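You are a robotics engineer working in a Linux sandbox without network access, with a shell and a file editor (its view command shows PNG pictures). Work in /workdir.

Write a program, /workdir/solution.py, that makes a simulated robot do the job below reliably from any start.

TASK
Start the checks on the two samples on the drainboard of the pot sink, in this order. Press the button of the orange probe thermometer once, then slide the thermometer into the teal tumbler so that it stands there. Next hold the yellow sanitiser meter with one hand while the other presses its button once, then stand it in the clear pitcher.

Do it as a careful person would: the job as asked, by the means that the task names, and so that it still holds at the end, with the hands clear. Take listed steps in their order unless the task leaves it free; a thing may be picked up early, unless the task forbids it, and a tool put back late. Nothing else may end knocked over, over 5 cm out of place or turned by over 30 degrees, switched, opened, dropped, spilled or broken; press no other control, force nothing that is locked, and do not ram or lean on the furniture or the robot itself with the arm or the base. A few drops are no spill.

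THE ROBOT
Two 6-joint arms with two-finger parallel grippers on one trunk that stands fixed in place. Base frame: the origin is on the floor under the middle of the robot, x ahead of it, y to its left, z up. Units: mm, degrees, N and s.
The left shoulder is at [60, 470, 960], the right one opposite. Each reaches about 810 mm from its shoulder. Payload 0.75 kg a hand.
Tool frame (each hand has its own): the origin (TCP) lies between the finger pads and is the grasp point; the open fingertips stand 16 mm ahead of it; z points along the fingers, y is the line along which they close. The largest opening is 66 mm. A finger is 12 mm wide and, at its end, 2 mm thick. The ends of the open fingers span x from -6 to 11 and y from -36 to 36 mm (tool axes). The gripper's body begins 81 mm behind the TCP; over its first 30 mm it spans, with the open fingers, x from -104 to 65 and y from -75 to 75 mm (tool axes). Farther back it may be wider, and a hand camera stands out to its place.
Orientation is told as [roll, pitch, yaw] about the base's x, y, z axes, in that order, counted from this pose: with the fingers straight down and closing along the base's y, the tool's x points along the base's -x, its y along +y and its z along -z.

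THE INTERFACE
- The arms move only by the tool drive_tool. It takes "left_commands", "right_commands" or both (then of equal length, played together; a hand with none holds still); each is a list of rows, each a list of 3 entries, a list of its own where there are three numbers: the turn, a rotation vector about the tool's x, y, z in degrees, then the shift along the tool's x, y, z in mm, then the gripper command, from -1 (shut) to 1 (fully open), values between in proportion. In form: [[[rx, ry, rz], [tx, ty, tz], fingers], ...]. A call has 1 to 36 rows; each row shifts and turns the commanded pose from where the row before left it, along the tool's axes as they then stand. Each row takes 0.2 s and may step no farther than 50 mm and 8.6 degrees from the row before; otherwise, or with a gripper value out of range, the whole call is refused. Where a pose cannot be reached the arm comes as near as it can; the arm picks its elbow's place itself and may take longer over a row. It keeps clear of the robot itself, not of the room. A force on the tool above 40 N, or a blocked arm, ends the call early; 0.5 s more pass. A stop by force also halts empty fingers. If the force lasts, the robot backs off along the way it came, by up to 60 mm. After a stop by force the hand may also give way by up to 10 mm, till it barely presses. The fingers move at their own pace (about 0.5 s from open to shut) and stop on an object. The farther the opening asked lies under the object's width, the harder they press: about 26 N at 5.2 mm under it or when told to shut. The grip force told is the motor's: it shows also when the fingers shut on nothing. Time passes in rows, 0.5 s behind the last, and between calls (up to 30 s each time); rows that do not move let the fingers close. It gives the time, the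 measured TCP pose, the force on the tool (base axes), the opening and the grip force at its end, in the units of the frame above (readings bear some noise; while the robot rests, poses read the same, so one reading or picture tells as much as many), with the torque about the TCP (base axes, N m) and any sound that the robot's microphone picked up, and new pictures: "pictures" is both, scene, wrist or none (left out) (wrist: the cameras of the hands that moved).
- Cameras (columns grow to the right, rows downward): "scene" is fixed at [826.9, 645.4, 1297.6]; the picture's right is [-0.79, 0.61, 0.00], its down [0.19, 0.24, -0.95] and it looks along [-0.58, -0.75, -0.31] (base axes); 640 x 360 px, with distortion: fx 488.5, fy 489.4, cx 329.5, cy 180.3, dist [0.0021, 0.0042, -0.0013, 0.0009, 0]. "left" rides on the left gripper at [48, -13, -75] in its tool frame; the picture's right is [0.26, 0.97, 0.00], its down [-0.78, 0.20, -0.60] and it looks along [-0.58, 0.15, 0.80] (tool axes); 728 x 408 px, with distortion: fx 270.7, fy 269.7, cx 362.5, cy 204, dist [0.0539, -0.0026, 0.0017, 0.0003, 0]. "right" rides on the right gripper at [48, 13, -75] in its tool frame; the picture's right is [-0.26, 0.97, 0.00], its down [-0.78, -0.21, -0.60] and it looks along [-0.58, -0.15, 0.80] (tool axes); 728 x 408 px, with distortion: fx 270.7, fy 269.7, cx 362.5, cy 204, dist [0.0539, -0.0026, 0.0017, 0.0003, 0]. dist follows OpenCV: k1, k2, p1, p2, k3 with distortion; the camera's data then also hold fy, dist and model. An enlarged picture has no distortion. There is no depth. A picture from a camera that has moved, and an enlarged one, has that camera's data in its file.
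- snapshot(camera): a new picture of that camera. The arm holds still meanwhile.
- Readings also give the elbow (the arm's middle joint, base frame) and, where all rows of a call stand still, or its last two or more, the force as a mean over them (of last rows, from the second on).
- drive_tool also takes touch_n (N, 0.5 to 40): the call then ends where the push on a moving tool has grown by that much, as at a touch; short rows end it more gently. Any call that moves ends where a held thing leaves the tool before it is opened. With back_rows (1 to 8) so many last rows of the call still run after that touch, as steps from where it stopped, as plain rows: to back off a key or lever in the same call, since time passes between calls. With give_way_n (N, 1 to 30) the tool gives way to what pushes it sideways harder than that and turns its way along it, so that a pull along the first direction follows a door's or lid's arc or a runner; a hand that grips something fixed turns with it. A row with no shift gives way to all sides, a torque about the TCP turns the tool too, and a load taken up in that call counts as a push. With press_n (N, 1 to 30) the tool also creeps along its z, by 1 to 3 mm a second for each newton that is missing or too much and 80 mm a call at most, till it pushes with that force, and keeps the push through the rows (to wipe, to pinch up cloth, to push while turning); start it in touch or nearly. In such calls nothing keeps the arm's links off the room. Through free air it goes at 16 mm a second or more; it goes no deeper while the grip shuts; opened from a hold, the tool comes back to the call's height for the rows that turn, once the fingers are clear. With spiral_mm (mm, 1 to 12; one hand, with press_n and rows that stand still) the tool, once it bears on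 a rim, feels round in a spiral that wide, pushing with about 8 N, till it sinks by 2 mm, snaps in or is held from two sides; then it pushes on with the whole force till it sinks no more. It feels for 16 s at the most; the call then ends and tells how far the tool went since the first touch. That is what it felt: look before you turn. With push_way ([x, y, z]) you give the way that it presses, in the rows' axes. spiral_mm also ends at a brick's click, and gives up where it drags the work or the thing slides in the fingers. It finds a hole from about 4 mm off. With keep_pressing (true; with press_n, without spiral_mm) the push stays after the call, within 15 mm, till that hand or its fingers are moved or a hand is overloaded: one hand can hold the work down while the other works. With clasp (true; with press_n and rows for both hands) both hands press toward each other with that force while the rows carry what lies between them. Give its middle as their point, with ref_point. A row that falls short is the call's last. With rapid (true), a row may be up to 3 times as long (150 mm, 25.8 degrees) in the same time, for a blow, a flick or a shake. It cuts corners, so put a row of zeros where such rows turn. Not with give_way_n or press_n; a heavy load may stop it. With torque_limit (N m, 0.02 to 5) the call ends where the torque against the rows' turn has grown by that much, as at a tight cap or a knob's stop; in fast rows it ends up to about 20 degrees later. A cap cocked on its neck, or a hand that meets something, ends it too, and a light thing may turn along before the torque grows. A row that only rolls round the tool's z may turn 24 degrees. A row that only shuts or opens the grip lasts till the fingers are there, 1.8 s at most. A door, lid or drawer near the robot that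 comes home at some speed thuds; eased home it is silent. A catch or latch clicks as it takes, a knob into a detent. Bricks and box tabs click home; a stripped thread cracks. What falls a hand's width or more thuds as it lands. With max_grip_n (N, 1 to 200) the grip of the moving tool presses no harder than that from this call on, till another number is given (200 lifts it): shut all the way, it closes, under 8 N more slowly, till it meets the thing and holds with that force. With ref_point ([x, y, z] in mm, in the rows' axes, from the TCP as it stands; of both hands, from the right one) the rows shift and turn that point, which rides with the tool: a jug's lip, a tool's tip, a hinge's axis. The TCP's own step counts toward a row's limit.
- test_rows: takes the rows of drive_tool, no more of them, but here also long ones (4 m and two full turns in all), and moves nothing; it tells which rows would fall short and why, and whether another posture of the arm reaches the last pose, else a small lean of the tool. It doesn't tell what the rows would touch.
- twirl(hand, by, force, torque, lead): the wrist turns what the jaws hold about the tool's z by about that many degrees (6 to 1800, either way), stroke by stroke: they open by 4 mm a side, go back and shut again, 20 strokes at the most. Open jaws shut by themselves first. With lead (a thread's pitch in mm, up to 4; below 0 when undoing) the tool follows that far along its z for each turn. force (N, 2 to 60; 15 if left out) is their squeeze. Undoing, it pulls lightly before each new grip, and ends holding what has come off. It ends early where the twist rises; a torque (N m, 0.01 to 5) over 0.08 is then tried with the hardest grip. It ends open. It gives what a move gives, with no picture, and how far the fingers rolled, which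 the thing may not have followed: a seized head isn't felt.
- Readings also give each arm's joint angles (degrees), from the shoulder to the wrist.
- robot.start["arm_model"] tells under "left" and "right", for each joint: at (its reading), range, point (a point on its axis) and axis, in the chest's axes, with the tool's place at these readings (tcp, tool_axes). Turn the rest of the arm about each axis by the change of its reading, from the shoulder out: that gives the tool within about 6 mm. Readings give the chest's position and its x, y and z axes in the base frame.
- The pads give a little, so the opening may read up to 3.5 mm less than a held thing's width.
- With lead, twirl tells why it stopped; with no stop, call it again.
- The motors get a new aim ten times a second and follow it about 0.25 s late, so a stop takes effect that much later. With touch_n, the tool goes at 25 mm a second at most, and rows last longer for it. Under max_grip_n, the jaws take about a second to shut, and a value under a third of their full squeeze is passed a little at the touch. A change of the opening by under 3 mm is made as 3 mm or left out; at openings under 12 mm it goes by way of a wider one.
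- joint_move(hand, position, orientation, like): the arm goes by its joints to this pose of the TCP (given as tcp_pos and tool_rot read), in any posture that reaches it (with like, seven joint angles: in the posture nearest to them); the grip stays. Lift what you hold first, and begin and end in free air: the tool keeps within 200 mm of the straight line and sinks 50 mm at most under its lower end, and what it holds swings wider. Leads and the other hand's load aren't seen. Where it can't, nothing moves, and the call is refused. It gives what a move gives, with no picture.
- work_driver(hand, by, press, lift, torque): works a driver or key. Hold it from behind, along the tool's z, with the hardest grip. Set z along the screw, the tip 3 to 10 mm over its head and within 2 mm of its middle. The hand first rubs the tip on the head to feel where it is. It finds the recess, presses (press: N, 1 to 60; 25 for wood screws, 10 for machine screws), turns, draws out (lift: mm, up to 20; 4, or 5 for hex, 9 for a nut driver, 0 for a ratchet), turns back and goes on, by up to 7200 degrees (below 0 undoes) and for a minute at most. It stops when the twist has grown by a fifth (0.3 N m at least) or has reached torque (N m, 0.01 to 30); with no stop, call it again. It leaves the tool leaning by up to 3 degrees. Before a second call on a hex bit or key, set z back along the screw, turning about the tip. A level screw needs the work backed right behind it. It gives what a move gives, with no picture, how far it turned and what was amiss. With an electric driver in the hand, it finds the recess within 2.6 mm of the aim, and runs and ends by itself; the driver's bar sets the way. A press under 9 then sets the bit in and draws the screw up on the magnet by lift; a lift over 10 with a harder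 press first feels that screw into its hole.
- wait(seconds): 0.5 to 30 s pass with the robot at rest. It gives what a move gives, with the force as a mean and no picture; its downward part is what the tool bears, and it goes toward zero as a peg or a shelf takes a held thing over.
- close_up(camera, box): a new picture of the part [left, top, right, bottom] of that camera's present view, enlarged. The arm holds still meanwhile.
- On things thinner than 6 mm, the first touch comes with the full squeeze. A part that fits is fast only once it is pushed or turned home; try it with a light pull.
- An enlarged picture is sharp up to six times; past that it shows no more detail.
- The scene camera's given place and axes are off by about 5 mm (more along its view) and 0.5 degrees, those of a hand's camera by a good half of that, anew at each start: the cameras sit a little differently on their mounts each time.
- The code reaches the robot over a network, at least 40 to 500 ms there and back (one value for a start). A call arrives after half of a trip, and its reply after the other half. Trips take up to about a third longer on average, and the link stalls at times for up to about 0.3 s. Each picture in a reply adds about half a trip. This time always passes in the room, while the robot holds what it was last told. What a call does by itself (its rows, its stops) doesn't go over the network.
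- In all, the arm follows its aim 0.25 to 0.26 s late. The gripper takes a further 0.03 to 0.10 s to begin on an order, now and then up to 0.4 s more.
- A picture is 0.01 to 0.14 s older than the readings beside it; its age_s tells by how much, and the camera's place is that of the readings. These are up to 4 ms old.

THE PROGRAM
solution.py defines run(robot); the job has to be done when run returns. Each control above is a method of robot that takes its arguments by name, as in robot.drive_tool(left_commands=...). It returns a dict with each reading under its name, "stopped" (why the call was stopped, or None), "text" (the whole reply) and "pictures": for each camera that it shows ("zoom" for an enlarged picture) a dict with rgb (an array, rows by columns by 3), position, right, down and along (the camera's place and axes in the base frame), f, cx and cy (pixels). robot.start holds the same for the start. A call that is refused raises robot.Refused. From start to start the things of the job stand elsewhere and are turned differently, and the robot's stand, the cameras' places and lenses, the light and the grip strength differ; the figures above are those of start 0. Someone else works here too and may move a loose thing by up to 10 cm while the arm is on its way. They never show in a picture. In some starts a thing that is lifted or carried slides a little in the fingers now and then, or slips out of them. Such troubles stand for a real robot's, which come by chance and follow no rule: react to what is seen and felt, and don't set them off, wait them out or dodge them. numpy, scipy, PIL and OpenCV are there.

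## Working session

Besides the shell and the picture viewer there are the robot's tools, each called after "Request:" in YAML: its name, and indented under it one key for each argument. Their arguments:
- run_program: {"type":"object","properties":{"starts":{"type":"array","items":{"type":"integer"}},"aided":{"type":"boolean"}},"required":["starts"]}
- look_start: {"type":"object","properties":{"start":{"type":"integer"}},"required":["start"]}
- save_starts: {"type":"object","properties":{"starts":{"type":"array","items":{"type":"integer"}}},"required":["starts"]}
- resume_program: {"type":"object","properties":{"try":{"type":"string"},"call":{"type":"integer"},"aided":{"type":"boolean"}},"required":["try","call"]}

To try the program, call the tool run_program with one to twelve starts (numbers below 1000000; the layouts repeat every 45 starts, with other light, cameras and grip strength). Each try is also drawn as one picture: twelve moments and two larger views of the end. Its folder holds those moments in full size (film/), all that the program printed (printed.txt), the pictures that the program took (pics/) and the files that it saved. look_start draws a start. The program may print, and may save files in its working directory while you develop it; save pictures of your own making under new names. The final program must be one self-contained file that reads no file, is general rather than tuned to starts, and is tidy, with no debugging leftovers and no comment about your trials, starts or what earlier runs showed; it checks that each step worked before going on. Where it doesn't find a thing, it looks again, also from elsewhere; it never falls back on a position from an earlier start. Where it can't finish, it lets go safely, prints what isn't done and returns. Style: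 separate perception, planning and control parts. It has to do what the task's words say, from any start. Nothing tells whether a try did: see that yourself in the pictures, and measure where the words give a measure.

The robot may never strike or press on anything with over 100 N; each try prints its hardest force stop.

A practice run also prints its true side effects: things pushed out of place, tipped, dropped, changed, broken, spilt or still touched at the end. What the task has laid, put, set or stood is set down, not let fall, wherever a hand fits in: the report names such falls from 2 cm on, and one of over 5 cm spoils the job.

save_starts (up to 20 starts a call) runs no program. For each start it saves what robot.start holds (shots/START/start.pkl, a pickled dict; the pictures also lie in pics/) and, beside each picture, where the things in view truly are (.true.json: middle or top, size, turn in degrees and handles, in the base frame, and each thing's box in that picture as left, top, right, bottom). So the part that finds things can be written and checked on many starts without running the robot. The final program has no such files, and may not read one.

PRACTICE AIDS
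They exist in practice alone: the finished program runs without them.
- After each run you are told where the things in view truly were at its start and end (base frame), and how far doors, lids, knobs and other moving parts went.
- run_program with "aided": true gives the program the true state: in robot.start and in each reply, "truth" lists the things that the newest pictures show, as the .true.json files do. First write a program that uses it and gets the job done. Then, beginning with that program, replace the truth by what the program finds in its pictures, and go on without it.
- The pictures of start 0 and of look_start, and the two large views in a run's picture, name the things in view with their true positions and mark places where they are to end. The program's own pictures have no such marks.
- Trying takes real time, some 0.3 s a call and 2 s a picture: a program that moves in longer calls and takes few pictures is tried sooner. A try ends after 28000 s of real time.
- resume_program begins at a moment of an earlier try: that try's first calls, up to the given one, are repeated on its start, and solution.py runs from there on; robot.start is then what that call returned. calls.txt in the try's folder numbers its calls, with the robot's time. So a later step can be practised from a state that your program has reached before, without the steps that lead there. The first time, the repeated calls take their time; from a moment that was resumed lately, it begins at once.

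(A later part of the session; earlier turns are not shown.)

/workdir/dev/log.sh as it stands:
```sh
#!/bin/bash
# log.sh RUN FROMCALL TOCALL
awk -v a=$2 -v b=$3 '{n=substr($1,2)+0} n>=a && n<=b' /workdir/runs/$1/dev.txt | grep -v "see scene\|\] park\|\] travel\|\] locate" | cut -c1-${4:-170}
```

Request:
run_program:
  starts: [112,113,114,115,116,117,118,119,120,121,122,123]
  aided: true

```text
start 112: the program ran to its end; ended at 284 s after 133 calls; force stops 0; side effects: none; picture: runs/034_start112/film.png
truly, at the start (base frame, mm): probe thermometer on key middle [510.0, 91.0, 922.0], slid to -0.0 (shut 0.0, open 4.0); probe thermometer middle [504.0, 183.0, 904.0], turned -176.0 degrees; sanitiser meter middle [430.0, 62.0, 904.0], turned 180.0 degrees; sanitiser meter on key middle [430.0, -35.0, 922.0], slid to -0.0 (shut 0.0, open 4.0); tumbler middle [395.0, 276.0, 956.0], turned 130.0 degrees; pitcher middle [578.0, -125.0, 977.0], turned -14.0 degrees
truly, at the end (base frame, mm): probe thermometer on key middle [391.0, 252.0, 1102.0], slid to -0.0 (shut 0.0, open 4.0); probe thermometer middle [393.0, 264.0, 1009.0], turned 173.0 degrees; sanitiser meter middle [558.0, -113.0, 1004.0], turned -72.0 degrees; sanitiser meter on key middle [588.0, -103.0, 1097.0], slid to -0.0 (shut 0.0, open 4.0); tumbler middle [395.0, 276.0, 956.0], turned 130.0 degrees; pitcher middle [578.0, -125.0, 977.0], turned -14.0 degrees
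truly, parts that move: probe thermometer on key slides from 0 (shut) to 4 (open) mm: -0 at the start, -0 to 2.5 on the way, -0 at the end; sanitiser meter on key slides from 0 (shut) to 4 (open) mm: -0 at the start, -0 to 3.3 on the way, -0 at the end

start 113: the program ran to its end; ended at 328 s after 129 calls; force stops 0; side effects: sani meter is still touched; picture: runs/034_start113/film.png
truly, at the start (base frame, mm): probe thermometer on key middle [512.0, -97.0, 922.0], slid to -0.0 (shut 0.0, open 4.0); probe thermometer middle [565.0, -22.0, 904.0], turned 145.0 degrees; sanitiser meter middle [380.0, 54.0, 904.0], turned 180.0 degrees; sanitiser meter on key middle [380.0, -43.0, 922.0], slid to -0.0 (shut 0.0, open 4.0); pitcher middle [368.0, -154.0, 977.0], turned -176.0 degrees; tumbler middle [308.0, 125.0, 956.0], turned -179.0 degrees
truly, at the end (base frame, mm): probe thermometer on key middle [332.0, 125.0, 1102.0], slid to -0.0 (shut 0.0, open 4.0); probe thermometer middle [321.0, 125.0, 1009.0], turned -89.0 degrees; teal cup top [308.0, 125.0, 897.0], turned -179.0 degrees; sanitiser meter middle [431.0, 15.0, 1059.0], turned 61.0 degrees; sanitiser meter on key middle [352.0, -7.0, 1113.0], slid to -0.0 (shut 0.0, open 4.0); tumbler middle [308.0, 125.0, 956.0], turned -179.0 degrees; pitcher middle [368.0, -154.0, 977.0], turned -176.0 degrees
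truly, parts that move: probe thermometer on key slides from 0 (shut) to 4 (open) mm: -0 at the start, -0 to 4 on the way, -0 at the end; sanitiser meter on key slides from 0 (shut) to 4 (open) mm: -0 at the start, -0 to -0 on the way, -0 at the end
Trouble: no way to hold the meter out
Trouble: no way to hold the meter out
Trouble: no way to hold the meter out
Trouble: no way to hold the meter out
Trouble: no way to hold the meter out
Trouble: no way to hold the meter out
Trouble: no way to hold the meter out
Trouble: no way to lay the meter down
Trouble: no way to lay the meter down
Trouble: no way to lay the meter down
Not done: press the meter's button; stand the meter in the pitcher

start 114: the program ran to its end; ended at 339 s after 154 calls; force stops 0; side effects: none; picture: runs/034_start114/film.png
truly, at the start (base frame, mm): probe thermometer on key middle [475.0, -129.0, 922.0], slid to -0.0 (shut 0.0, open 4.0); probe thermometer middle [567.0, -122.0, 904.0], turned 95.0 degrees; teal cup top [430.0, 239.0, 897.0], turned -154.0 degrees; sanitiser meter middle [409.0, 27.0, 904.0], turned -95.0 degrees; sanitiser meter on key middle [505.0, 18.0, 922.0], slid to -0.0 (shut 0.0, open 4.0); pitcher sink top [380.0, -245.0, 897.0], turned 0.0 degrees; pitcher middle [412.0, -245.0, 977.0], turned 0.0 degrees; tumbler middle [430.0, 239.0, 956.0], turned -154.0 degrees
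truly, at the end (base frame, mm): probe thermometer on key middle [434.0, 216.0, 1103.0], slid to -0.0 (shut 0.0, open 4.0); probe thermometer middle [429.0, 226.0, 1009.0], turned 173.0 degrees; sanitiser meter middle [383.0, -233.0, 1004.0], turned -11.0 degrees; sanitiser meter on key middle [391.0, -201.0, 1097.0], slid to -0.0 (shut 0.0, open 4.0); pitcher middle [412.0, -245.0, 977.0], turned 0.0 degrees; tumbler middle [430.0, 239.0, 956.0], turned -154.0 degrees
truly, parts that move: probe thermometer on key slides from 0 (shut) to 4 (open) mm: -0 at the start, -0 to 4 on the way, -0 at the end; sanitiser meter on key slides from 0 (shut) to 4 (open) mm: -0 at the start, -0 to 4 on the way, -0 at the end

start 115: the program ran to its end; ended at 276 s after 129 calls; force stops 0; side effects: none; picture: runs/034_start115/film.png
truly, at the start (base frame, mm): probe thermometer on key middle [455.0, 151.0, 922.0], slid to -0.0 (shut 0.0, open 4.0); probe thermometer middle [546.0, 136.0, 904.0], turned 81.0 degrees; teal cup top [463.0, 239.0, 897.0], turned 76.0 degrees; sanitiser meter middle [383.0, 91.0, 904.0], turned 180.0 degrees; sanitiser meter on key middle [383.0, -5.0, 922.0], slid to -0.0 (shut 0.0, open 4.0); pitcher middle [415.0, -130.0, 977.0], turned 0.0 degrees; tumbler middle [463.0, 239.0, 956.0], turned 76.0 degrees
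truly, at the end (base frame, mm): probe thermometer on key middle [474.0, 219.0, 1103.0], slid to -0.0 (shut 0.0, open 4.0); probe thermometer middle [471.0, 229.0, 1009.0], turned -147.0 degrees; teal cup top [463.0, 239.0, 897.0], turned 76.0 degrees; sanitiser meter middle [383.0, -141.0, 1004.0], turned 180.0 degrees; sanitiser meter on key middle [383.0, -174.0, 1097.0], slid to -0.0 (shut 0.0, open 4.0); tumbler middle [463.0, 239.0, 956.0], turned 76.0 degrees; pitcher middle [415.0, -130.0, 977.0], turned 0.0 degrees
truly, parts that move: probe thermometer on key slides from 0 (shut) to 4 (open) mm: -0 at the start, -0 to 4 on the way, -0 at the end; sanitiser meter on key slides from 0 (shut) to 4 (open) mm: -0 at the start, -0 to 3.4 on the way, -0 at the end

start 116: the program ran to its end; ended at 315 s after 130 calls; force stops 0; side effects: none; picture: runs/034_start116/film.png
truly, at the start (base frame, mm): probe thermometer on key middle [554.0, 313.0, 922.0], slid to -0.0 (shut 0.0, open 4.0); probe thermometer middle [533.0, 223.0, 904.0], turned -13.0 degrees; sanitiser meter middle [431.0, 141.0, 904.0], turned 180.0 degrees; sanitiser meter on key middle [431.0, 45.0, 922.0], slid to -0.0 (shut 0.0, open 4.0); tumbler middle [424.0, 343.0, 956.0], turned 13.0 degrees; pitcher middle [564.0, -85.0, 977.0], turned 63.0 degrees
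truly, at the end (base frame, mm): probe thermometer on key middle [426.0, 319.0, 1102.0], slid to -0.0 (shut 0.0, open 4.0); probe thermometer middle [424.0, 330.0, 1009.0], turned -172.0 degrees; sanitiser meter middle [537.0, -118.0, 1004.0], turned 108.0 degrees; sanitiser meter on key middle [506.0, -127.0, 1097.0], slid to -0.0 (shut 0.0, open 4.0); tumbler middle [424.0, 343.0, 956.0], turned 13.0 degrees; pitcher middle [564.0, -85.0, 977.0], turned 63.0 degrees
truly, parts that move: probe thermometer on key slides from 0 (shut) to 4 (open) mm: -0 at the start, -0 to 2.9 on the way, -0 at the end; sanitiser meter on key slides from 0 (shut) to 4 (open) mm: -0 at the start, -0 to 2.7 on the way, -0 at the end

start 117: the program ran to its end; ended at 400 s after 166 calls; force stops 0; side effects: none; picture: runs/034_start117/film.png
truly, at the start (base frame, mm): probe thermometer on key middle [626.0, -142.0, 922.0], slid to -0.0 (shut 0.0, open 4.0); probe thermometer middle [559.0, -78.0, 904.0], turned -134.0 degrees; teal cup top [422.0, 134.0, 897.0], turned 170.0 degrees; sanitiser meter middle [380.0, -132.0, 904.0], turned 180.0 degrees; sanitiser meter on key middle [380.0, -229.0, 922.0], slid to -0.0 (shut 0.0, open 4.0); pitcher middle [412.0, -354.0, 977.0], turned 0.0 degrees; tumbler middle [422.0, 134.0, 956.0], turned 170.0 degrees
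truly, at the end (base frame, mm): probe thermometer on key middle [442.0, 148.0, 1102.0], slid to -0.0 (shut 0.0, open 4.0); probe thermometer middle [432.0, 141.0, 1009.0], turned -55.0 degrees; teal cup top [422.0, 134.0, 897.0], turned 170.0 degrees; sanitiser meter middle [384.0, -343.0, 1004.0], turned -26.0 degrees; sanitiser meter on key middle [398.0, -314.0, 1097.0], slid to -0.0 (shut 0.0, open 4.0); pitcher middle [412.0, -354.0, 977.0], turned 0.0 degrees; tumbler middle [422.0, 134.0, 956.0], turned 170.0 degrees
truly, parts that move: probe thermometer on key slides from 0 (shut) to 4 (open) mm: -0 at the start, -0 to 3.3 on the way, -0 at the end; sanitiser meter on key slides from 0 (shut) to 4 (open) mm: -0 at the start, -0 to 4 on the way, -0 at the end

start 118: the program ran to its end; ended at 317 s after 142 calls; force stops 0; side effects: none; picture: runs/034_start118/film.png
truly, at the start (base frame, mm): probe thermometer on key middle [510.0, 96.0, 922.0], slid to -0.0 (shut 0.0, open 4.0); probe thermometer middle [602.0, 102.0, 904.0], turned 94.0 degrees; teal cup top [522.0, 211.0, 897.0], turned -178.0 degrees; sanitiser meter middle [485.0, -28.0, 904.0], turned 75.0 degrees; sanitiser meter on key middle [392.0, -3.0, 922.0], slid to -0.0 (shut 0.0, open 4.0); pitcher sink top [524.0, -177.0, 897.0], turned -20.0 degrees; tumbler middle [522.0, 211.0, 956.0], turned -178.0 degrees; pitcher middle [554.0, -188.0, 977.0], turned -20.0 degrees
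truly, at the end (base frame, mm): probe thermometer on key middle [534.0, 190.0, 1103.0], slid to -0.0 (shut 0.0, open 4.0); probe thermometer middle [529.0, 200.0, 1009.0], turned -140.0 degrees; teal cup top [522.0, 211.0, 897.0], turned -178.0 degrees; sanitiser meter middle [531.0, -167.0, 1004.0], turned -33.0 degrees; sanitiser meter on key middle [549.0, -140.0, 1097.0], slid to -0.0 (shut 0.0, open 4.0); pitcher sink top [524.0, -177.0, 897.0], turned -20.0 degrees; tumbler middle [522.0, 211.0, 956.0], turned -178.0 degrees; pitcher middle [554.0, -188.0, 977.0], turned -20.0 degrees
truly, parts that move: probe thermometer on key slides from 0 (shut) to 4 (open) mm: -0 at the start, -0 to 2.5 on the way, -0 at the end; sanitiser meter on key slides from 0 (shut) to 4 (open) mm: -0 at the start, -0 to 3 on the way, -0 at the end
Trouble: the thermometer is not where it was

start 119: the program ran to its end; ended at 362 s after 190 calls; force stops 0; side effects: none; picture: runs/034_start119/film.png
truly, at the start (base frame, mm): probe thermometer on key middle [484.0, 19.0, 922.0], slid to -0.0 (shut 0.0, open 4.0); probe thermometer middle [525.0, 103.0, 904.0], turned 154.0 degrees; sanitiser meter middle [355.0, -30.0, 904.0], turned 147.0 degrees; sanitiser meter on key middle [303.0, -111.0, 922.0], slid to -0.0 (shut 0.0, open 4.0); pitcher middle [412.0, -223.0, 977.0], turned 0.0 degrees; tumbler middle [353.0, 149.0, 956.0], turned -66.0 degrees; glass rinser star middle [380.0, 1110.0, 909.0], slid to -0.0 (shut 0.0, open 8.0)
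truly, at the end (base frame, mm): probe thermometer on key middle [356.0, 127.0, 1103.0], slid to -0.0 (shut 0.0, open 4.0); probe thermometer middle [353.0, 136.0, 1009.0], turned 180.0 degrees; sanitiser meter middle [381.0, -212.0, 1004.0], turned -1.0 degrees; sanitiser meter on key middle [381.0, -180.0, 1097.0], slid to -0.0 (shut 0.0, open 4.0); pitcher middle [412.0, -223.0, 977.0], turned 0.0 degrees; tumbler middle [353.0, 149.0, 956.0], turned -66.0 degrees
truly, parts that move: probe thermometer on key slides from 0 (shut) to 4 (open) mm: -0 at the start, -0 to 2.8 on the way, -0 at the end; sanitiser meter on key slides from 0 (shut) to 4 (open) mm: -0 at the start, -0 to 3.5 on the way, -0 at the end; glass rinser star slides from 0 (shut) to 8 (open) mm: -0 at the start, -0 to -0 on the way, -0 at the end
Trouble: the thermometer's button did not click

start 120: the program ran to its end; ended at 408 s after 162 calls; force stops 0; side effects: none; picture: runs/034_start120/film.png
truly, at the start (base frame, mm): probe thermometer on key middle [533.0, -77.0, 922.0], slid to -0.0 (shut 0.0, open 4.0); probe thermometer middle [542.0, 15.0, 904.0], turned 174.0 degrees; teal cup top [390.0, 184.0, 897.0], turned -137.0 degrees; sanitiser meter middle [296.0, -29.0, 904.0], turned -177.0 degrees; sanitiser meter on key middle [302.0, -125.0, 922.0], slid to -0.0 (shut 0.0, open 4.0); pitcher sink top [380.0, -254.0, 897.0], turned 0.0 degrees; pitcher middle [412.0, -254.0, 977.0], turned 0.0 degrees; tumbler middle [390.0, 184.0, 956.0], turned -137.0 degrees
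truly, at the end (base frame, mm): probe thermometer on key middle [382.0, 161.0, 1103.0], slid to -0.0 (shut 0.0, open 4.0); probe thermometer middle [386.0, 171.0, 1009.0], turned 171.0 degrees; teal cup top [390.0, 184.0, 897.0], turned -137.0 degrees; sanitiser meter middle [385.0, -244.0, 1004.0], turned -28.0 degrees; sanitiser meter on key middle [400.0, -215.0, 1097.0], slid to -0.0 (shut 0.0, open 4.0); pitcher middle [412.0, -254.0, 977.0], turned 0.0 degrees; tumbler middle [390.0, 184.0, 956.0], turned -137.0 degrees
truly, parts that move: probe thermometer on key slides from 0 (shut) to 4 (open) mm: -0 at the start, -0 to 2.7 on the way, -0 at the end; sanitiser meter on key slides from 0 (shut) to 4 (open) mm: -0 at the start, -0 to 2.7 on the way, -0 at the end

start 121: the program ran to its end; ended at 342 s after 167 calls; force stops 0; side effects: none; picture: runs/034_start121/film.png
truly, at the start (base frame, mm): probe thermometer on key middle [642.0, 147.0, 922.0], slid to -0.0 (shut 0.0, open 4.0); probe thermometer middle [642.0, 54.0, 904.0], turned 0.0 degrees; teal cup top [511.0, 241.0, 897.0], turned -113.0 degrees; sanitiser meter middle [343.0, 130.0, 904.0], turned 165.0 degrees; sanitiser meter on key middle [317.0, 37.0, 922.0], slid to -0.0 (shut 0.0, open 4.0); pitcher middle [369.0, -132.0, 977.0], turned -2.0 degrees; tumbler middle [511.0, 241.0, 956.0], turned -113.0 degrees
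truly, at the end (base frame, mm): probe thermometer on key middle [535.0, 242.0, 1103.0], slid to -0.0 (shut 0.0, open 4.0); probe thermometer middle [524.0, 242.0, 1009.0], turned -78.0 degrees; teal cup top [511.0, 241.0, 897.0], turned -113.0 degrees; sanitiser meter middle [325.0, -132.0, 1004.0], turned -91.0 degrees; sanitiser meter on key middle [261.0, -130.0, 1079.0], slid to -0.0 (shut 0.0, open 4.0); pitcher middle [368.0, -132.0, 977.0], turned -2.0 degrees; tumbler middle [511.0, 241.0, 956.0], turned -113.0 degrees
truly, parts that move: probe thermometer on key slides from 0 (shut) to 4 (open) mm: -0 at the start, -0 to 2.9 on the way, -0 at the end; sanitiser meter on key slides from 0 (shut) to 4 (open) mm: -0 at the start, -0 to 4 on the way, -0 at the end
Trouble: the right arm stopped: stopped in row 5 (right hand): the held thing left the tool; the commanded pose is now the measured one

start 122: the simulator could not run this start; take another

start 123: the program ran to its end; ended at 309 s after 136 calls; force stops 0; side effects: none; picture: runs/034_start123/film.png
truly, at the start (base frame, mm): probe thermometer on key middle [587.0, 112.0, 922.0], slid to -0.0 (shut 0.0, open 4.0); probe thermometer middle [571.0, 21.0, 904.0], turned -10.0 degrees; teal cup top [316.0, 221.0, 897.0], turned 50.0 degrees; sanitiser meter middle [422.0, 51.0, 904.0], turned 4.0 degrees; sanitiser meter on key middle [415.0, 147.0, 922.0], slid to -0.0 (shut 0.0, open 4.0); tumbler middle [316.0, 221.0, 956.0], turned 50.0 degrees; pitcher middle [388.0, -210.0, 977.0], turned -57.0 degrees
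truly, at the end (base frame, mm): probe thermometer on key middle [340.0, 223.0, 1102.0], slid to -0.0 (shut 0.0, open 4.0); probe thermometer middle [329.0, 222.0, 1009.0], turned -85.0 degrees; teal cup top [316.0, 221.0, 897.0], turned 50.0 degrees; sanitiser meter middle [383.0, -179.0, 1004.0], turned -78.0 degrees; sanitiser meter on key middle [414.0, -171.0, 1097.0], slid to -0.0 (shut 0.0, open 4.0); tumbler middle [316.0, 221.0, 956.0], turned 50.0 degrees; pitcher middle [388.0, -210.0, 977.0], turned -57.0 degrees
truly, parts that move: probe thermometer on key slides from 0 (shut) to 4 (open) mm: -0 at the start, -0 to 3.2 on the way, -0 at the end; sanitiser meter on key slides from 0 (shut) to 4 (open) mm: -0 at the start, -0 to 4 on the way, -0 at the end
```

```bash
cd /workdir; dev/log.sh 034_start113 60 140 200 | head -120
```

```text
[60 129]   drive l 2 [476.1 113.3 910.7] q [42 36 66 -4 69 92] F 18 w 38.4   
[61 131]   drive l 7 [473.6 113.  950.5] q [42 34 62 -4 76 92] F 11 w 37.8   
[62 131]   see left thermometer True  (q0.91 d[0 0 0 4 0 0] ok) err [-0.4 -3.9 -1.5] [-0.1 -3.6 -0.1] held tip[-9.8  0.5 -7. ] b-0 s-5 w0 A
[63 140]   drive l 36 [ 444.   111.3 1007.5] q [ 52  26  68 -24  76  40] F 27 w 37.8   
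[64 148]   drive l 36 [ 376.5  108.7 1158.3] q [ 70   8  82 -63  76 -60] F 21 w 37.8   
[65 155]   drive l 30 [ 337.5  109.7 1224.7] q [ 77   1  88 -78  76 -99] F 19 w 37.8   
[66 155]   see left thermometer True  (q0.90 d[0 0 0 1 0 0] ok) err [-4.4 -8.5  0.9] [-2.9 -7.6  0.9] held tip[-9.8  0.3 -7. ] b-0 s-4 w0 A
[68 155]   see left tumbler True  (q0.86 d[0 0 3 0 0 0] ok) (q0.86 d[0 0 3 0 0 0] ok) err [-2.8 -4. ]
[69 158]   drive l 3 [ 332.1  106.9 1214.6] q [ 78   3  88 -80  80 -97] F 7 w 37.8   
[69 158]   settled 1.9 [-0.8  1.4  1.  -0.3  0.   0. ]
[70 161]   drive l 9 [ 318.9  106.5 1141.2] q [ 80   4 102 -84  79 -82] F 7 w 37.8   
[71 161]   see left thermometer True  (q0.91 d[ 0  0  0  1 -1  0] ok) err [-2.4 -4.8 -1.2] [-2.  -4.8 -1.3] held tip[-9.8  0.3 -7. ] b-0 s-4 w-0 A
[73 161]   see left tumbler True  (q0.87 d[-1  0  2  0  0  0] ok) err [-3.  -3.4]
[74 166]   drive l 9 [ 305.3  104.3 1065.1] q [ 83  10 111 -87  79 -65] F 6 w 37.8   
[74 166]   settled 1.0 [-0.1  0.1 -0.1 -0.1  0.2 -0.3]
[74 166] let_loose left
[75 167]   drive l 2 [ 304.8  104.5 1064.1] q [ 83  10 111 -87  79 -65] F 6 w 53.8   
[76 170]   drive l 10 [ 237.   101.  1079.9] q [ 93   8 110 -82  89 -66] F 10 w 53.8   
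[77 170]   see left thermometer True  (q0.90 d[ -7   0 -13   3   8  -1] ok) err [-2.9 -5.1 -0.6] [-3.2 -4.  -1.1]
[77 170] next_step
[78 179]   drive l 36 [ 304.5  311.2 1150.1] q [ 41 -19  94 -12  93 -44] F 10 w 53.8   
[79 182]   drive l 11 [ 296.7  354.6 1206.6] q [ 17 -26  90  12  96 -39] F 11 w 53.8   
[80 183]   drive l 2 [ 296.2  355.2 1207.9] q [ 16 -26  89  12  96 -39] F 4 w 65.9   
[82 183] press meter
[82 183]   choose right 7.3 tip[-8.   0.  -5.5] b10 s0 w0 A
[82 183]   choose left 2.2 tip[-160.    -1.    -3.9] b-31 s-15 w0 B
[82 183]   choose right 2.5 tip[-8.1  1.4  6.9] b13 s-5 w-11 A
[82 183] pick_up meter
[82 183]   choose right 7.3 tip[-8.   0.  -5.5] b10 s0 w0 A
[83 193]   drive r 2 [ 286.  -334.5 1216.7] q [ 16 -26  89  20  96 -35] F 9 w 54.1   
[84 200]   drive r 32 [ 367.5    1.7 1006.7] q [ 54  38  44  10  88 -37] F 25 w 54.1   
[85 200]   see right meter True  (q0.92 d[ 5  8 -5 -1  1  1] ok) err [-0.8 -4.1 -0. ] [-1.  -4.6 -0. ]
[86 202]   drive r 3 [ 377.9   -3.9 1002.9] q [ 52  39  44  11  88 -38] F 28 w 54.1   
[86 202]   settled 1.4 [-1.3 -0.4  0.   0.1 -0.1  0.1]
[87 205]   drive r 7 [378.   -4.6 955.9] q [ 52  38  54  11  79 -40] F 26 w 54.1   
[87 205]   settled 3.4 [ 1.4 -0.2 -3.2  0.  -0.2  0.1]
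[88 205]   see right meter True  (q0.93 d[1 0 1 0 0 0] ok) err [-0.9 -4.3  0. ] [-1.2 -4.9 -0. ]
[88 205]   settled 2.5 [ 0.7  0.1 -2.4  0.2  0.   0. ]
[89 207]   drive r 5 [378.9   3.5 917.1] q [ 52  40  57  11  74 -40] F 6 w 54.1   
[89 207]   settled 2.1 [-1.3  0.4  1.7  0.1  0.1 -0.3]
[90 208]   drive r 2 [378.6   3.7 916.7] q [ 52  41  57  11  74 -40] F 8 w 37.4   
[91 211]   drive r 8 [378.8   2.4 957.3] q [ 52  40  51  11  80 -39] F 9 w 37.4   
[92 211]   see right meter True  (q0.87 d[0 0 1 0 0 0] ok) err [-2.4 -3.8  1.4] [-1.6 -4.3  1.5] held tip[-9.9  0.1 -8.5] b10 s0 w0 A
[92 211] regrasp meter
[92 211] hold_out meter
[93 220]   drive r 36 [ 359.6   34.7 1150.7] q [46 22 61 48 62 27] F 25 w 37.4   
[94 224]   drive r 15 [ 391.3   -1.2 1113.2] q [40 21 69 56 63 41] F 4 w 37.1   
[95 224]   see right meter True  (q0.89 d[-3  0 -4 -1 -1  0] ok) err [-1.2 -5.3  1.2] [-1.5 -6.4  1.8] held tip[-6.9  0.2 -4.6] b11 s-0 w0 A
[95 224]   choose left 3.1 tip[44.  -0.  -1.9] b50 s-0 w0 B-180
[96 226]   drive l 2 [ 294.3  356.  1211.6] q [ 16 -26  89  12  96 -39] F 2 w 53.8   
[97 235]   drive l 36 [ 326.6  144.1 1180.9] q [ 77  -9 114 -94  67  56] F 7 w 53.8   
[98 238]   drive l 13 [ 249.1   47.1 1101.8] q [  86    0  122 -111   60   73] F 6 w 53.8   
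[99 238]   see left meter True  (q0.86 d[ 0  1 -2  1 -1  0] ok) err [-2.6 -5.7  0.6] [-2.5 -5.5  1.4] held tip[-6.9  0.2 -4.5] b11 s-0 w0 A
[99 238]   settled 3.7 [-1.9  2.6 -1.7  0.5 -1.   0.4]
[100 241]   drive l 7 [ 270.8    8.3 1117.8] q [  84    6  110 -109   56   68] F 15 w 53.8   
[100 241]   settled 1.8 [ 0.4 -1.6 -0.4  0.4 -0.1  0.1]
[101 241]   see left meter True  (q0.90 d[ 1  0 -1  1  1  0] ok) err [-3.  -5.1 -0.7] [-2.7 -5.2  0.2] held tip[-6.9  0.2 -4.5] b11 s-0 w0 A
[101 241]   settled 1.5 [-1.2 -0.8  0.4  0.6  0.2  0.4]
[102 244]   drive l 5 [ 301.8   -5.5 1116. ] q [  79   10  106 -112   53   69] F 17 w 53.8   
[102 244]   settled 1.6 [ 1.3 -0.5 -0.8  0.  -0.   0.1]
[103 245]   drive l 2 [ 302.1   -6.5 1115.5] q [  79   10  106 -112   53   69] F 14 w 37.4   
[103 245] let_loose right
[104 246]   drive r 2 [ 392.4   -2.2 1108.8] q [40 22 69 56 63 41] F 8 w 54.1   
[105 249]   drive r 10 [ 400.7  -57.8 1155.9] q [33 16 70 56 71 40] F 9 w 54.1   
[106 256]   drive r 29 [ 289.8 -339.6 1216.3] q [ 14 -26  89  21  96 -36] F 12 w 54.1   
[107 257]   drive r 2 [ 288.1 -340.1 1215.1] q [ 14 -26  90  21  96 -37] F 10 w 65.9   
[108 257]   see left meter True  (q0.74 d[-1  1  1  3  2  1] ok) err [-4.2 -5.5 -0.9] [-1.1 -6.9  3. ] held tip[44.3 -0.  -1.7] b52 s-1 w-0 B180
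[108 257] hold_out meter
[108 257] TROUBLE no way to hold the meter out
[108 257] next_step
[109 261]   drive l 2 [ 303.    -7.8 1115.3] q [  79   10  106 -112   53   69] F 4 w 37.4   
[111 261] press meter
[111 261] hold_out meter
[111 261] TROUBLE no way to hold the meter out
[111 261] next_step
[112 271]   drive l 2 [ 303.    -8.1 1114.8] q [  79   10  106 -112   53   69] F 3 w 37.4   
[114 271] press meter
[114 271] hold_out meter
[114 271] TROUBLE no way to hold the meter out
[114 271] next_step
[115 281]   drive l 2 [ 303.    -8.3 1113.7] q [  79   10  106 -112   53   69] F 3 w 37.4   
[117 281] press meter
[117 281] hold_out meter
[117 281] TROUBLE no way to hold the meter out
[117 281] next_step
[118 294]   drive l 2 [ 303.2   -8.6 1113.4] q [  79   10  106 -112   53   69] F 1 w 37.4   
[120 294] press meter
[120 294] hold_out meter
[120 294] TROUBLE no way to hold the meter out
[120 294] next_step
[121 303]   drive l 2 [ 303.2   -8.7 1112.9] q [  79   10  106 -112   53   69] F 1 w 37.4   
[123 303] press meter
[123 303] hold_out meter
[123 303] TROUBLE no way to hold the meter out
[123 303] next_step
[124 315]   drive l 2 [ 303.4   -8.9 1112.6] q [  79   10  106 -112   53   69] F 1 w 37.4   
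[126 315] press meter
[126 315] hold_out meter
[126 315] TROUBLE no way to hold the meter out
[127 325]   drive l 2 [ 303.4   -9.  1112.3] q [  79   10  106 -112   53   69] F 2 w 37.4   
[127 325] lay_down meter
[127 325] TROUBLE no way to lay the meter down
[128 327]   drive l 2 [ 303.4   -9.  1112.3] q [  79   10  106 -112   53   69] F 1 w 37.4   
[128 327] lay_down meter
[128 327] TROUBLE no way to lay the meter down
[129 328]   drive l 2 [ 303.4   -9.  1112.3] q [  79   10  106 -112   53   69] F 2 w 37.4   
[129 328] lay_down meter
[129 328] TROUBLE no way to lay the meter down
[129 328] cpu 82
```

View /workdir/runs/034_start113/film.png

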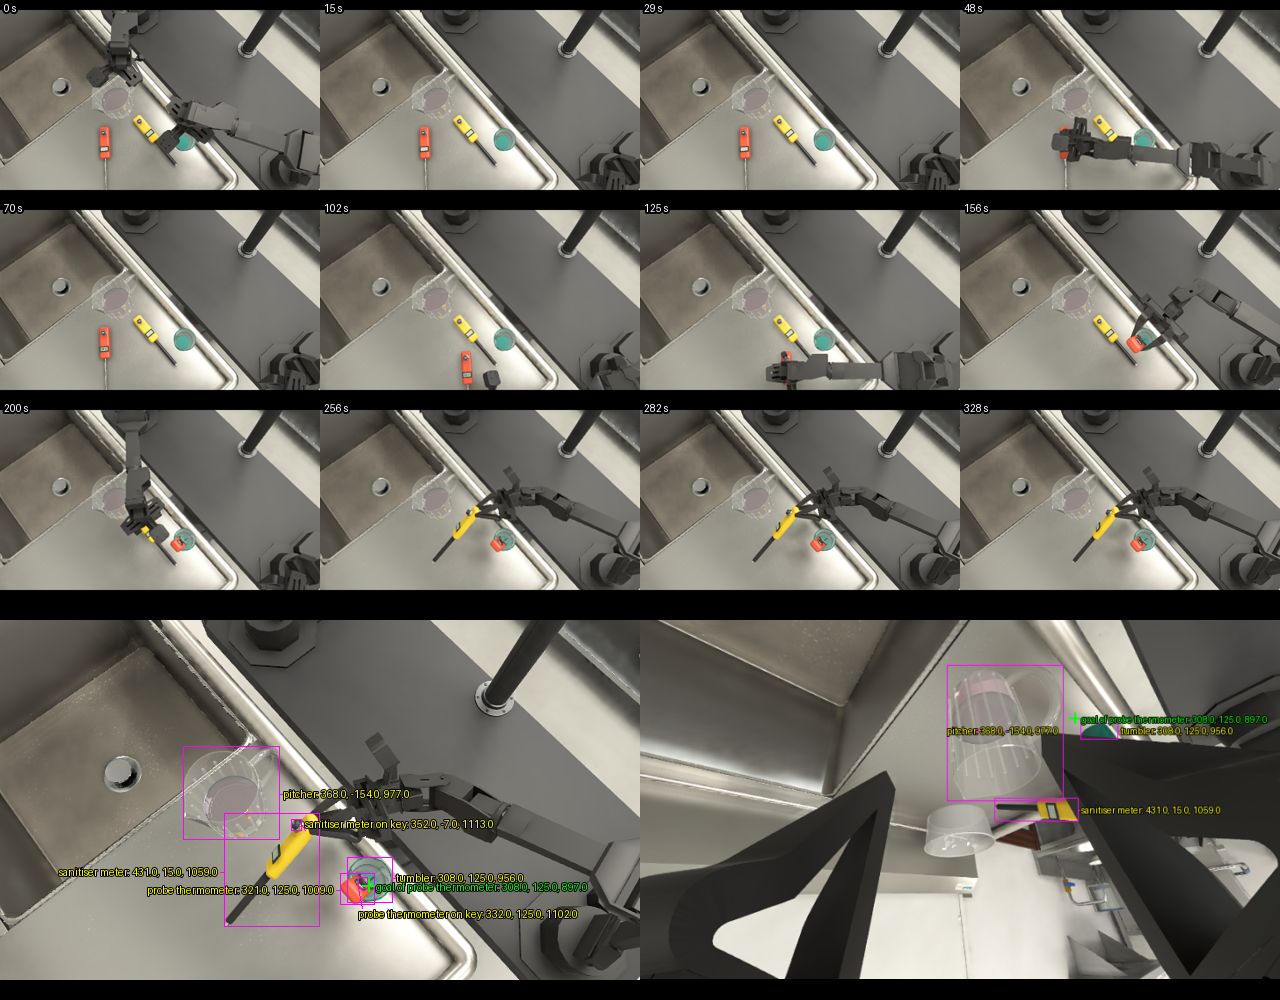

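```bash
cd /workdir/dev; cat rec.py; cat dry.sh; ls; cat src/c_world.py
```

```text
"""helpers: load the current sources as module S, and recorded worlds"""
import glob, pickle, types, sys, numpy as np
np.set_printoptions(precision=1, suppress=True, linewidth=200)
S = types.ModuleType('S'); sys.modules['S'] = S
exec(compile(''.join(open(f).read() for f in sorted(glob.glob('/workdir/dev/src/[a-f]_*.py'))), 'S', 'exec'), S.__dict__)
BY = {t.name: t for t in S.THINGS}
def recs(run): return pickle.load(open(f'/workdir/runs/{run}/rec.pkl', 'rb'))
def world(r, key='world'):
    d = pickle.loads(r[key]); w = S.World.__new__(S.World)
    d['anchors'] = {BY[k]: v for k, v in d['anchors'].items()}; d['holders'] = {BY[k]: v for k, v in d['holders'].items()}
    d.setdefault('doubted', []); d.setdefault('handle_views', {0: d.get('handle_scores', np.zeros(72))})
    for k in list(d):
        if isinstance(d[k], list) and all(isinstance(n, str) for n in d[k]): d[k] = {BY[n] for n in d[k]}
    w.__dict__.update(d); return w
import json
def start(s): return pickle.load(open(f'/workdir/shots/{s}/start.pkl', 'rb'))
def truth_poses(ts):
    T = {t['name']: t for t in ts}; o = {}
    for th, n, k in ((S.THERMOMETER, 'probe thermometer', 57.5), (S.METER, 'sanitiser meter', 61.5)):
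        if n in T and n + ' on key' in T:
            d = np.subtract(T[n + ' on key']['centre'], T[n]['centre']); o[th] = S.shift(*T[n]['centre']) @ S.turn(2, np.degrees(np.arctan2(d[1], d[0]))) @ S.shift(k)
    if 'tumbler' in T: o[S.TUMBLER] = S.shift(*T['tumbler']['centre'][:2], S.BOARD_Z)
    if 'pitcher' in T: o[S.PITCHER] = S.shift(*T['pitcher']['centre'][:2], S.BOARD_Z) @ S.turn(2, T['pitcher']['yaw']) @ S.shift(-32)
    return o
def start_truth(s):
    o = truth_poses(sum((json.load(open(f'/workdir/shots/{s}/pics/000_{c}.true.json'))['things'] for c in ('scene', 'left', 'right')), []))
    o.setdefault(S.PITCHER, S.shift(380, -130, S.BOARD_Z)); return o
_D = {}
def surveyed(s):
    """world, views by camera, true poses"""
    if not _D: _D.update(pickle.load(open('/workdir/dev/survey.pkl', 'rb')))
    d = _D[s]; w = world(d); vs = {c: S.View(p, w.camera(c)) for c, p in d['pics'].items()}
    vs['zoom'] = S.View(d['zoom'], w.camera('scene') @ d['aim'])
    for c in S.SIDE:
        for h in S.finger_hulls(66): vs[c].hide_hull(S.carry(w.tool(c), h))
    return w, vs, {BY[k]: T for k, T in d['truth'].items()}
#!/bin/bash
cd /workdir/dev; export OMP_NUM_THREADS=1 OPENBLAS_NUM_THREADS=1
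L=${@:-$(seq 0 34)}
echo $L | tr ' ' '\n' | xargs -P2 -n3 python3 t40.py 2>&1 | sort -n | sed 's/ ~[0-9]//g' | cut -c1-260
D.pkl
boards.pkl
build.sh
debug.py
dry.sh
dry.txt
dry_new.txt
e1.py
e2.py
e3.py
e4.py
ed.py
handle.pkl
hres.pkl
log.sh
m.png
m0.png
m1.png
m2.png
mkdata.py
mktub.py
mont.py
moves.py
rec.py
scenes0.png
scenes1.png
scenes2.png
show.py
src
src_v1
src_v2
src_v3
src_v4
summ.py
survey.pkl
t1.py
t10.py
t11.py
t12.py
t13.py
t14.py
t15.py
t2.py
t20.py
t21.py
t22.py
t23.py
t24.py
t25.py
t26.py
t27.py
t28.py
t29.py
t3.py
t30.py
t31.py
t32.py
t33.py
t34.py
t35.py
t36.py
t37.py
t4.py
t40.py
t41.py
t42.py
t43.py
t44.py
t45.py
t46.py
t47.py
t48.py
t5.py
t50.py
t51.py
t52.py
t53.py
t54.py
t55.py
t56.py
t57.py
t58.py
t6.py
t60.py
t61.py
t61.txt
t62.py
t63.py
t64.py
t65.py
t66.py
t67.py
t68.py
t7.py
t70.py
t70.txt
t71.py
t72.py
t73.py
t74.py
t75.py
t76.py
t8.py
t9.py
top.py
top2.py
tubs.pkl
v1.py
x.py
x1.py
x2.py
x3.py
x4.py
x5.py
x6.py
xlib.py
# --- What is known ---

def given_pose(picture):
    axes = np.c_[picture["right"], picture["down"], picture["along"]]
    return pose(Rotation.from_matrix(axes).as_matrix(), picture["position"])


class World:
    """A Kalman filter over the scene camera's error, each arm's joint offsets, the play that is
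    left at each hand, and the things' poses. A held thing's pose is kept in its hand's frame."""

    PARTS = ("scene", "left joints", "right joints", "left", "right") + THINGS
    SCENE_SPREAD = (5, 5, 8, 0.5, 0.5, 0.5)
    JOINT_SPREAD = (2, 1.5, 2, 5, 2.5, 3)
    PLAY_SPREAD = np.array([2, 2, 2, 1, 1, 1.0])
    RESTING_SPREAD = (150, 150, 0.3, 0.3, 0.3, 60)
    LAID_SPREAD = (8, 8, 0.3, 0.3, 0.3, 6)
    LOOSE_SPREAD = (10, 14, 14, 25, 7, 7)
    HELD_SPREAD = (8, 1, 6, 4, 12, 3)
    SURPRISE = 25.0

    def __init__(self, start):
        self.scene_pose = given_pose(start["pictures"]["scene"])
        self.mounts = {hand: camera_mount(hand) for hand in SIDE}
        self.readings, self.openings, self.anchors, self.holders = {}, {}, {}, {}
        self.handle_views = {}
        self.flat, self.doubted = set(), set()
        # Until the board is found, it is taken to fill the search area.
        self.board, self.tub = shift(SEARCH_AREA[0, X], SEARCH_AREA[1, Y], BOARD_Z), None
        self.state = np.zeros(6 * len(self.PARTS))
        self.covariance = np.zeros((len(self.state),) * 2)
        self.restart("scene", self.SCENE_SPREAD)
        for hand in SIDE:
            self.restart(f"{hand} joints", self.JOINT_SPREAD)
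            self.restart(hand, self.PLAY_SPREAD)
        self.note(start)

    def part(self, name):
        first = 6 * self.PARTS.index(name)
        return slice(first, first + 6)

    def restart(self, name, spread, kept=0.0):
        """Forget one part of the state, all but the share kept."""
        part = self.part(name)
        self.state[part] *= kept
        self.covariance[part] *= kept
        self.covariance[:, part] *= kept
        self.covariance[part, part] += np.diag(np.square(spread)) * (1 - kept ** 2)

    def note(self, reply):
        """Take in the readings of a reply."""
        for hand in SIDE:
            reading = np.delete(np.array(reply[f"{hand}_joint angles"], float), 2)
            travel = length(reading - self.readings.get(hand, reading))
            self.restart(hand, self.PLAY_SPREAD, kept=np.exp(-travel / 120))
            self.readings[hand], self.openings[hand] = reading, reply[f"{hand}_gripper_width"]

    def put(self, thing, T, spread=LOOSE_SPREAD, holder=None):
        self.holders[thing] = holder
        self.anchors[thing] = inverse(self.tool(holder)) @ T if holder else T
        self.flat.discard(thing)
        self.restart(thing, spread)

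    def put_in_hand(self, thing, T, hand):
        self.put(thing, T, self.HELD_SPREAD, hand)

    def put_on_board(self, thing, T, spread=RESTING_SPREAD):
        """Vessels rest flat on the board, and so do instruments that have their face up."""
        if isinstance(thing, Vessel):
            T = shift(T[X, 3], T[Y, 3], BOARD_Z)
        elif T[Z, Z] > 0.8:
            T = shift(T[X, 3], T[Y, 3], BOARD_Z + BODY[Z]) @ turn(Z, heading(T))
        else:
            self.put(thing, T)
            return
        if thing is PITCHER:
            self.handle_views.clear()
        self.put(thing, T, spread)
        self.flat.add(thing)

    def drop(self, thing):
        del self.anchors[thing], self.holders[thing]

    def stands(self, thing):
        """Whether an instrument is on end, with no hand on it."""
        return not self.holders[thing] and self.pose(thing)[Z, X] > 0.7

    def missing(self):
        return [thing for thing in THINGS if thing not in self.anchors or thing in self.doubted]

    def inset(self, points):
        """How far points lie inside the board's rims and the sink's edge."""
        x, y, _ = np.moveaxis(carry(inverse(self.board), points), -1, 0)
        return np.min([x, -y, y + BOARD_WIDTH], 0)

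    def angles(self, hand):
        return self.readings[hand] + self.state[self.part(f"{hand} joints")]

    def solve(self, hand, tools):
        return joint_angles(hand, tools @ inverse(nudge(np.eye(4), self.state[self.part(hand)])))

    def tool(self, hand, step=0.0):
        state = self.state + step
        q = self.readings[hand] + state[self.part(f"{hand} joints")]
        return nudge(tool_pose(hand, q), state[self.part(hand)])

    def camera(self, name, step=0.0):
        if name in SIDE:
            return self.tool(name, step) @ self.mounts[name]
        return nudge(self.scene_pose, (self.state + step)[self.part(name)])

    def pose(self, thing, step=0.0):
        T = nudge(self.anchors[thing], (self.state + step)[self.part(thing)])
        return self.tool(self.holders[thing], step) @ T if self.holders[thing] else T

    def load(self, hand):
        return next((thing for thing, holder in self.holders.items() if holder == hand), None)

    def grasp(self, thing):
        """The holding tool's pose in the thing's frame."""
        return inverse(self.pose(thing)) @ self.tool(self.holders[thing])

    def note_handle(self, station, scores):
        """Of the views of the pitcher's handle from one station, keep the most telling."""
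        self.handle_views[station] = max(scores, self.handle_views.get(station, scores), key=np.ptp)

    def handle_yaws(self, lead):
        """The ways in which the pitcher's handle may point: those within lead of the likeliest."""
        scores = sum(self.handle_views.values(), np.zeros(len(HANDLE_YAWS)))
        return HANDLE_YAWS[scores >= scores.max() - lead]

    def handle_in_doubt(self):
        return (np.cos(np.radians(self.handle_yaws(0.35) - self.handle_yaws(0)[0])) < 0.85).any()

    def _misses(self, camera, thing, seen, step):
        """How a pose in a camera's frame differs from what the state foretells."""
        misses = offset(self.camera(camera, step) @ seen, self.pose(thing, step))
        return misses[:5] if isinstance(thing, Vessel) else misses

    def guesses(self, camera, thing, count=800):
        """Poses at which this camera may see the thing, the likeliest first."""
        T = self.pose(thing)
        seen = inverse(self.camera(camera)) @ T
        slopes = jacobian(lambda step: self._misses(camera, thing, seen, step), len(self.state))
        spread = slopes @ self.covariance @ slopes.T + np.eye(len(slopes))
        steps = np.random.default_rng(0).multivariate_normal(np.zeros(len(slopes)), spread, count)
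        steps = np.pad(steps, ((0, 0), (0, 6 - len(slopes)))) * np.linspace(0, 1.7, count)[:, None] ** 0.5
        return T @ pose(Rotation.from_rotvec(steps[:, 3:], degrees=True).as_matrix(), steps[:, :3])

    def observe(self, camera, thing, sighting, check_only=False):
        """Take in a sighting unless it conflicts with the state, and say whether it agrees."""
        seen, step = inverse(self.camera(camera)) @ sighting.pose, np.zeros(len(self.state))
        for _ in range(2):
            slopes = jacobian(lambda more: self._misses(camera, thing, seen, step + more), len(step))
            misses = self._misses(camera, thing, seen, step) - slopes @ step
            noise = sighting.covariance[:len(misses), :len(misses)]
            weights = np.linalg.inv(slopes @ self.covariance @ slopes.T + noise)
            gain = self.covariance @ slopes.T @ weights
            step = -gain @ misses
        agrees = misses @ weights @ misses < self.SURPRISE
        if agrees and not check_only:
            keep = np.eye(len(step)) - gain @ slopes
            self.state += step
            self.covariance = keep @ self.covariance @ keep.T + gain @ noise @ gain.T
        return agrees


class Eyes:
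    """Takes pictures and brings the world up to date with them."""

    def __init__(self, robot, world):
        self.robot, self.world = robot, world
        self.pictures = {}
        self.mount_support = dict.fromkeys(SIDE, 0.4)

    def look(self, camera, things=THINGS, check_only=False):
        """Take a picture; return those of the things that it shows."""
        picture = self.pictures[camera] = self.robot.snapshot(camera=camera)["pictures"][camera]
        if camera in SIDE:
            self._check_mount(camera, picture)
        view = View(picture, np.eye(4))
        return {thing for thing in things if self._find(camera, view, thing, check_only)}

    def magnify(self, thing):
        """Look at a thing whose place is roughly known in an enlarged scene picture."""
        whole = View(self.pictures["scene"], self.world.camera("scene"))
        middle = place(self.world.pose(thing)) + UP * (thing.height / 2 if isinstance(thing, Vessel) else 0)
        half = np.minimum(np.array([16 / 9, 1]) * (125 if thing is PITCHER else 95) * whole.scale(middle),
                          whole.size / 2)
        centre = np.clip(whole.pixels(middle), half, whole.size - half)
        box = [int(edge) for edge in np.r_[centre - half, centre + half]]
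        picture = self.robot.close_up(camera="scene", box=box)["pictures"]["zoom"]
        return self._find("scene", View(picture, np.eye(4)), thing, False)

    def overlook(self):
        """Look with all three cameras, and find the board round the things and the tub."""
        world = self.world
        for camera in ("left", "right", "scene"):
            self.look(camera)
        views = [self._view(camera, View(picture, np.eye(4))) for camera, picture in self.pictures.items()]
        footprints = np.concatenate([carry(world.pose(thing), thing.footprint) for thing in THINGS])
        world.board = find_board(views, footprints)
        world.tub = find_tub(views, world.board, footprints)

    def _check_mount(self, hand, picture):
        if self.world.openings[hand] > MAX_OPENING - 0.5 and self.mount_support[hand] < 0.8:
            moved, support = fit_camera_shift(View(picture, camera_mount(hand)), hand)
            if support > self.mount_support[hand] and length(moved) < 12:
                self.mount_support[hand] = support
                self.world.mounts[hand] = shift(*moved) @ camera_mount(hand)

    def _view(self, camera, view, thing=None):
        """Place the view, and mark in it what the arms and the things in front of this one hide."""
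        world = self.world
        view.pose, view.hidden[:] = world.camera(camera), 0
        far = view.depth(place(world.pose(thing))) if thing in world.anchors else np.inf
        for hand in SIDE:
            if hand == camera:
                view.hide_fingers(world.tool(hand), world.openings[hand])
            else:
                centres, radii = arm_balls(hand, world.angles(hand), world.openings[hand])
                nearer = view.depth(centres) < far + 15
                view.hide_balls(centres[nearer], radii[nearer] + 2)
        for other in world.anchors.keys() - {thing, PITCHER}:
            if view.depth(place(world.pose(other))) < far + 60 * isinstance(thing, Vessel):
                for shape in other.shapes:
                    view.hide_hull(carry(world.pose(other), shape.points))
        return view

    def _find(self, camera, view, thing, check_only):
        """Fit the thing where it is expected. If it isn't there, find where it has gone."""
        world, sighting = self.world, None
        self._view(camera, view, thing)
        if thing in world.anchors:
            spread = FIT_SPREAD * ((1, 1, 1, 0.4, 0.4, 0.05) if isinstance(thing, Vessel) else 1)
            guesses = world.guesses(camera, thing)
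            sighting = best_fit(view, thing, guesses, spread)
            if not sighting and camera in SIDE and world.holders[thing] == OTHER[camera]:
                view.reveal(thing.colour)
                sighting = best_fit(view, thing, guesses, spread)
            if sighting and isinstance(thing, Instrument):
                sighting = right_side_up(view, thing, sighting)
        agrees = sighting and world.observe(camera, thing, sighting, check_only)
        found = agrees or self._find_anew(camera, view, thing, sighting)
        if found:
            world.doubted.discard(thing)
        if thing is PITCHER and thing not in world.missing():
            station = tuple(np.round(place(view.pose) / 100)) if camera in SIDE else camera
            world.note_handle(station, handle_scores(self._view(camera, view, thing), world.pose(thing)))
        return found

    def _find_anew(self, camera, view, thing, nearby):
        """Give up a thing's old pose if the picture clearly shows it in another."""
        world, holder = self.world, self.world.holders.get(thing)
        missing = thing in world.missing()
        sure = 0.0 if missing else 0.4 if thing is PITCHER else 0.6
        if clearest([nearby], sure) and thing not in world.flat:
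            world.put(thing, nearby.pose, world.HELD_SPREAD if holder else world.LOOSE_SPREAD, holder)
            return world.observe(camera, thing, nearby)
        if holder:
            return False
        sighting = clearest([nearby, find_on_board(view, thing)], sure)
        lost = missing and isinstance(thing, Instrument)
        if lost and not clearest([sighting], 0.75):
            sighting = self._find_astray(view, thing, sighting)
        if not sighting:
            return False
        trial = deepcopy(world)
        trial.put_on_board(thing, sighting.pose)
        if trial.observe(camera, thing, sighting):
            world.put_on_board(thing, sighting.pose)
        elif lost and sighting.quality > 0.6:
            world.put(thing, sighting.pose)
        else:
            return False
        return world.observe(camera, thing, sighting)

    def _find_astray(self, view, thing, face_up):
        """Search for an instrument that has rolled over or stands in a vessel, and that suits
        the picture clearly better than the sighting with its face up."""
        world, least = self.world, max(face_up.quality + 0.1 if face_up else 0, 0.55)
        standing = [find_in_vessel(view, thing, vessel, world.pose(vessel))
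                    for vessel in (TUMBLER, PITCHER) if vessel in world.anchors]
        rolled = find_on_board(view, thing, (90, 180, 270))
        best = clearest(standing + [rolled], least)
        return right_way_round(view, thing, best) if best and best is rolled else best or face_up
```

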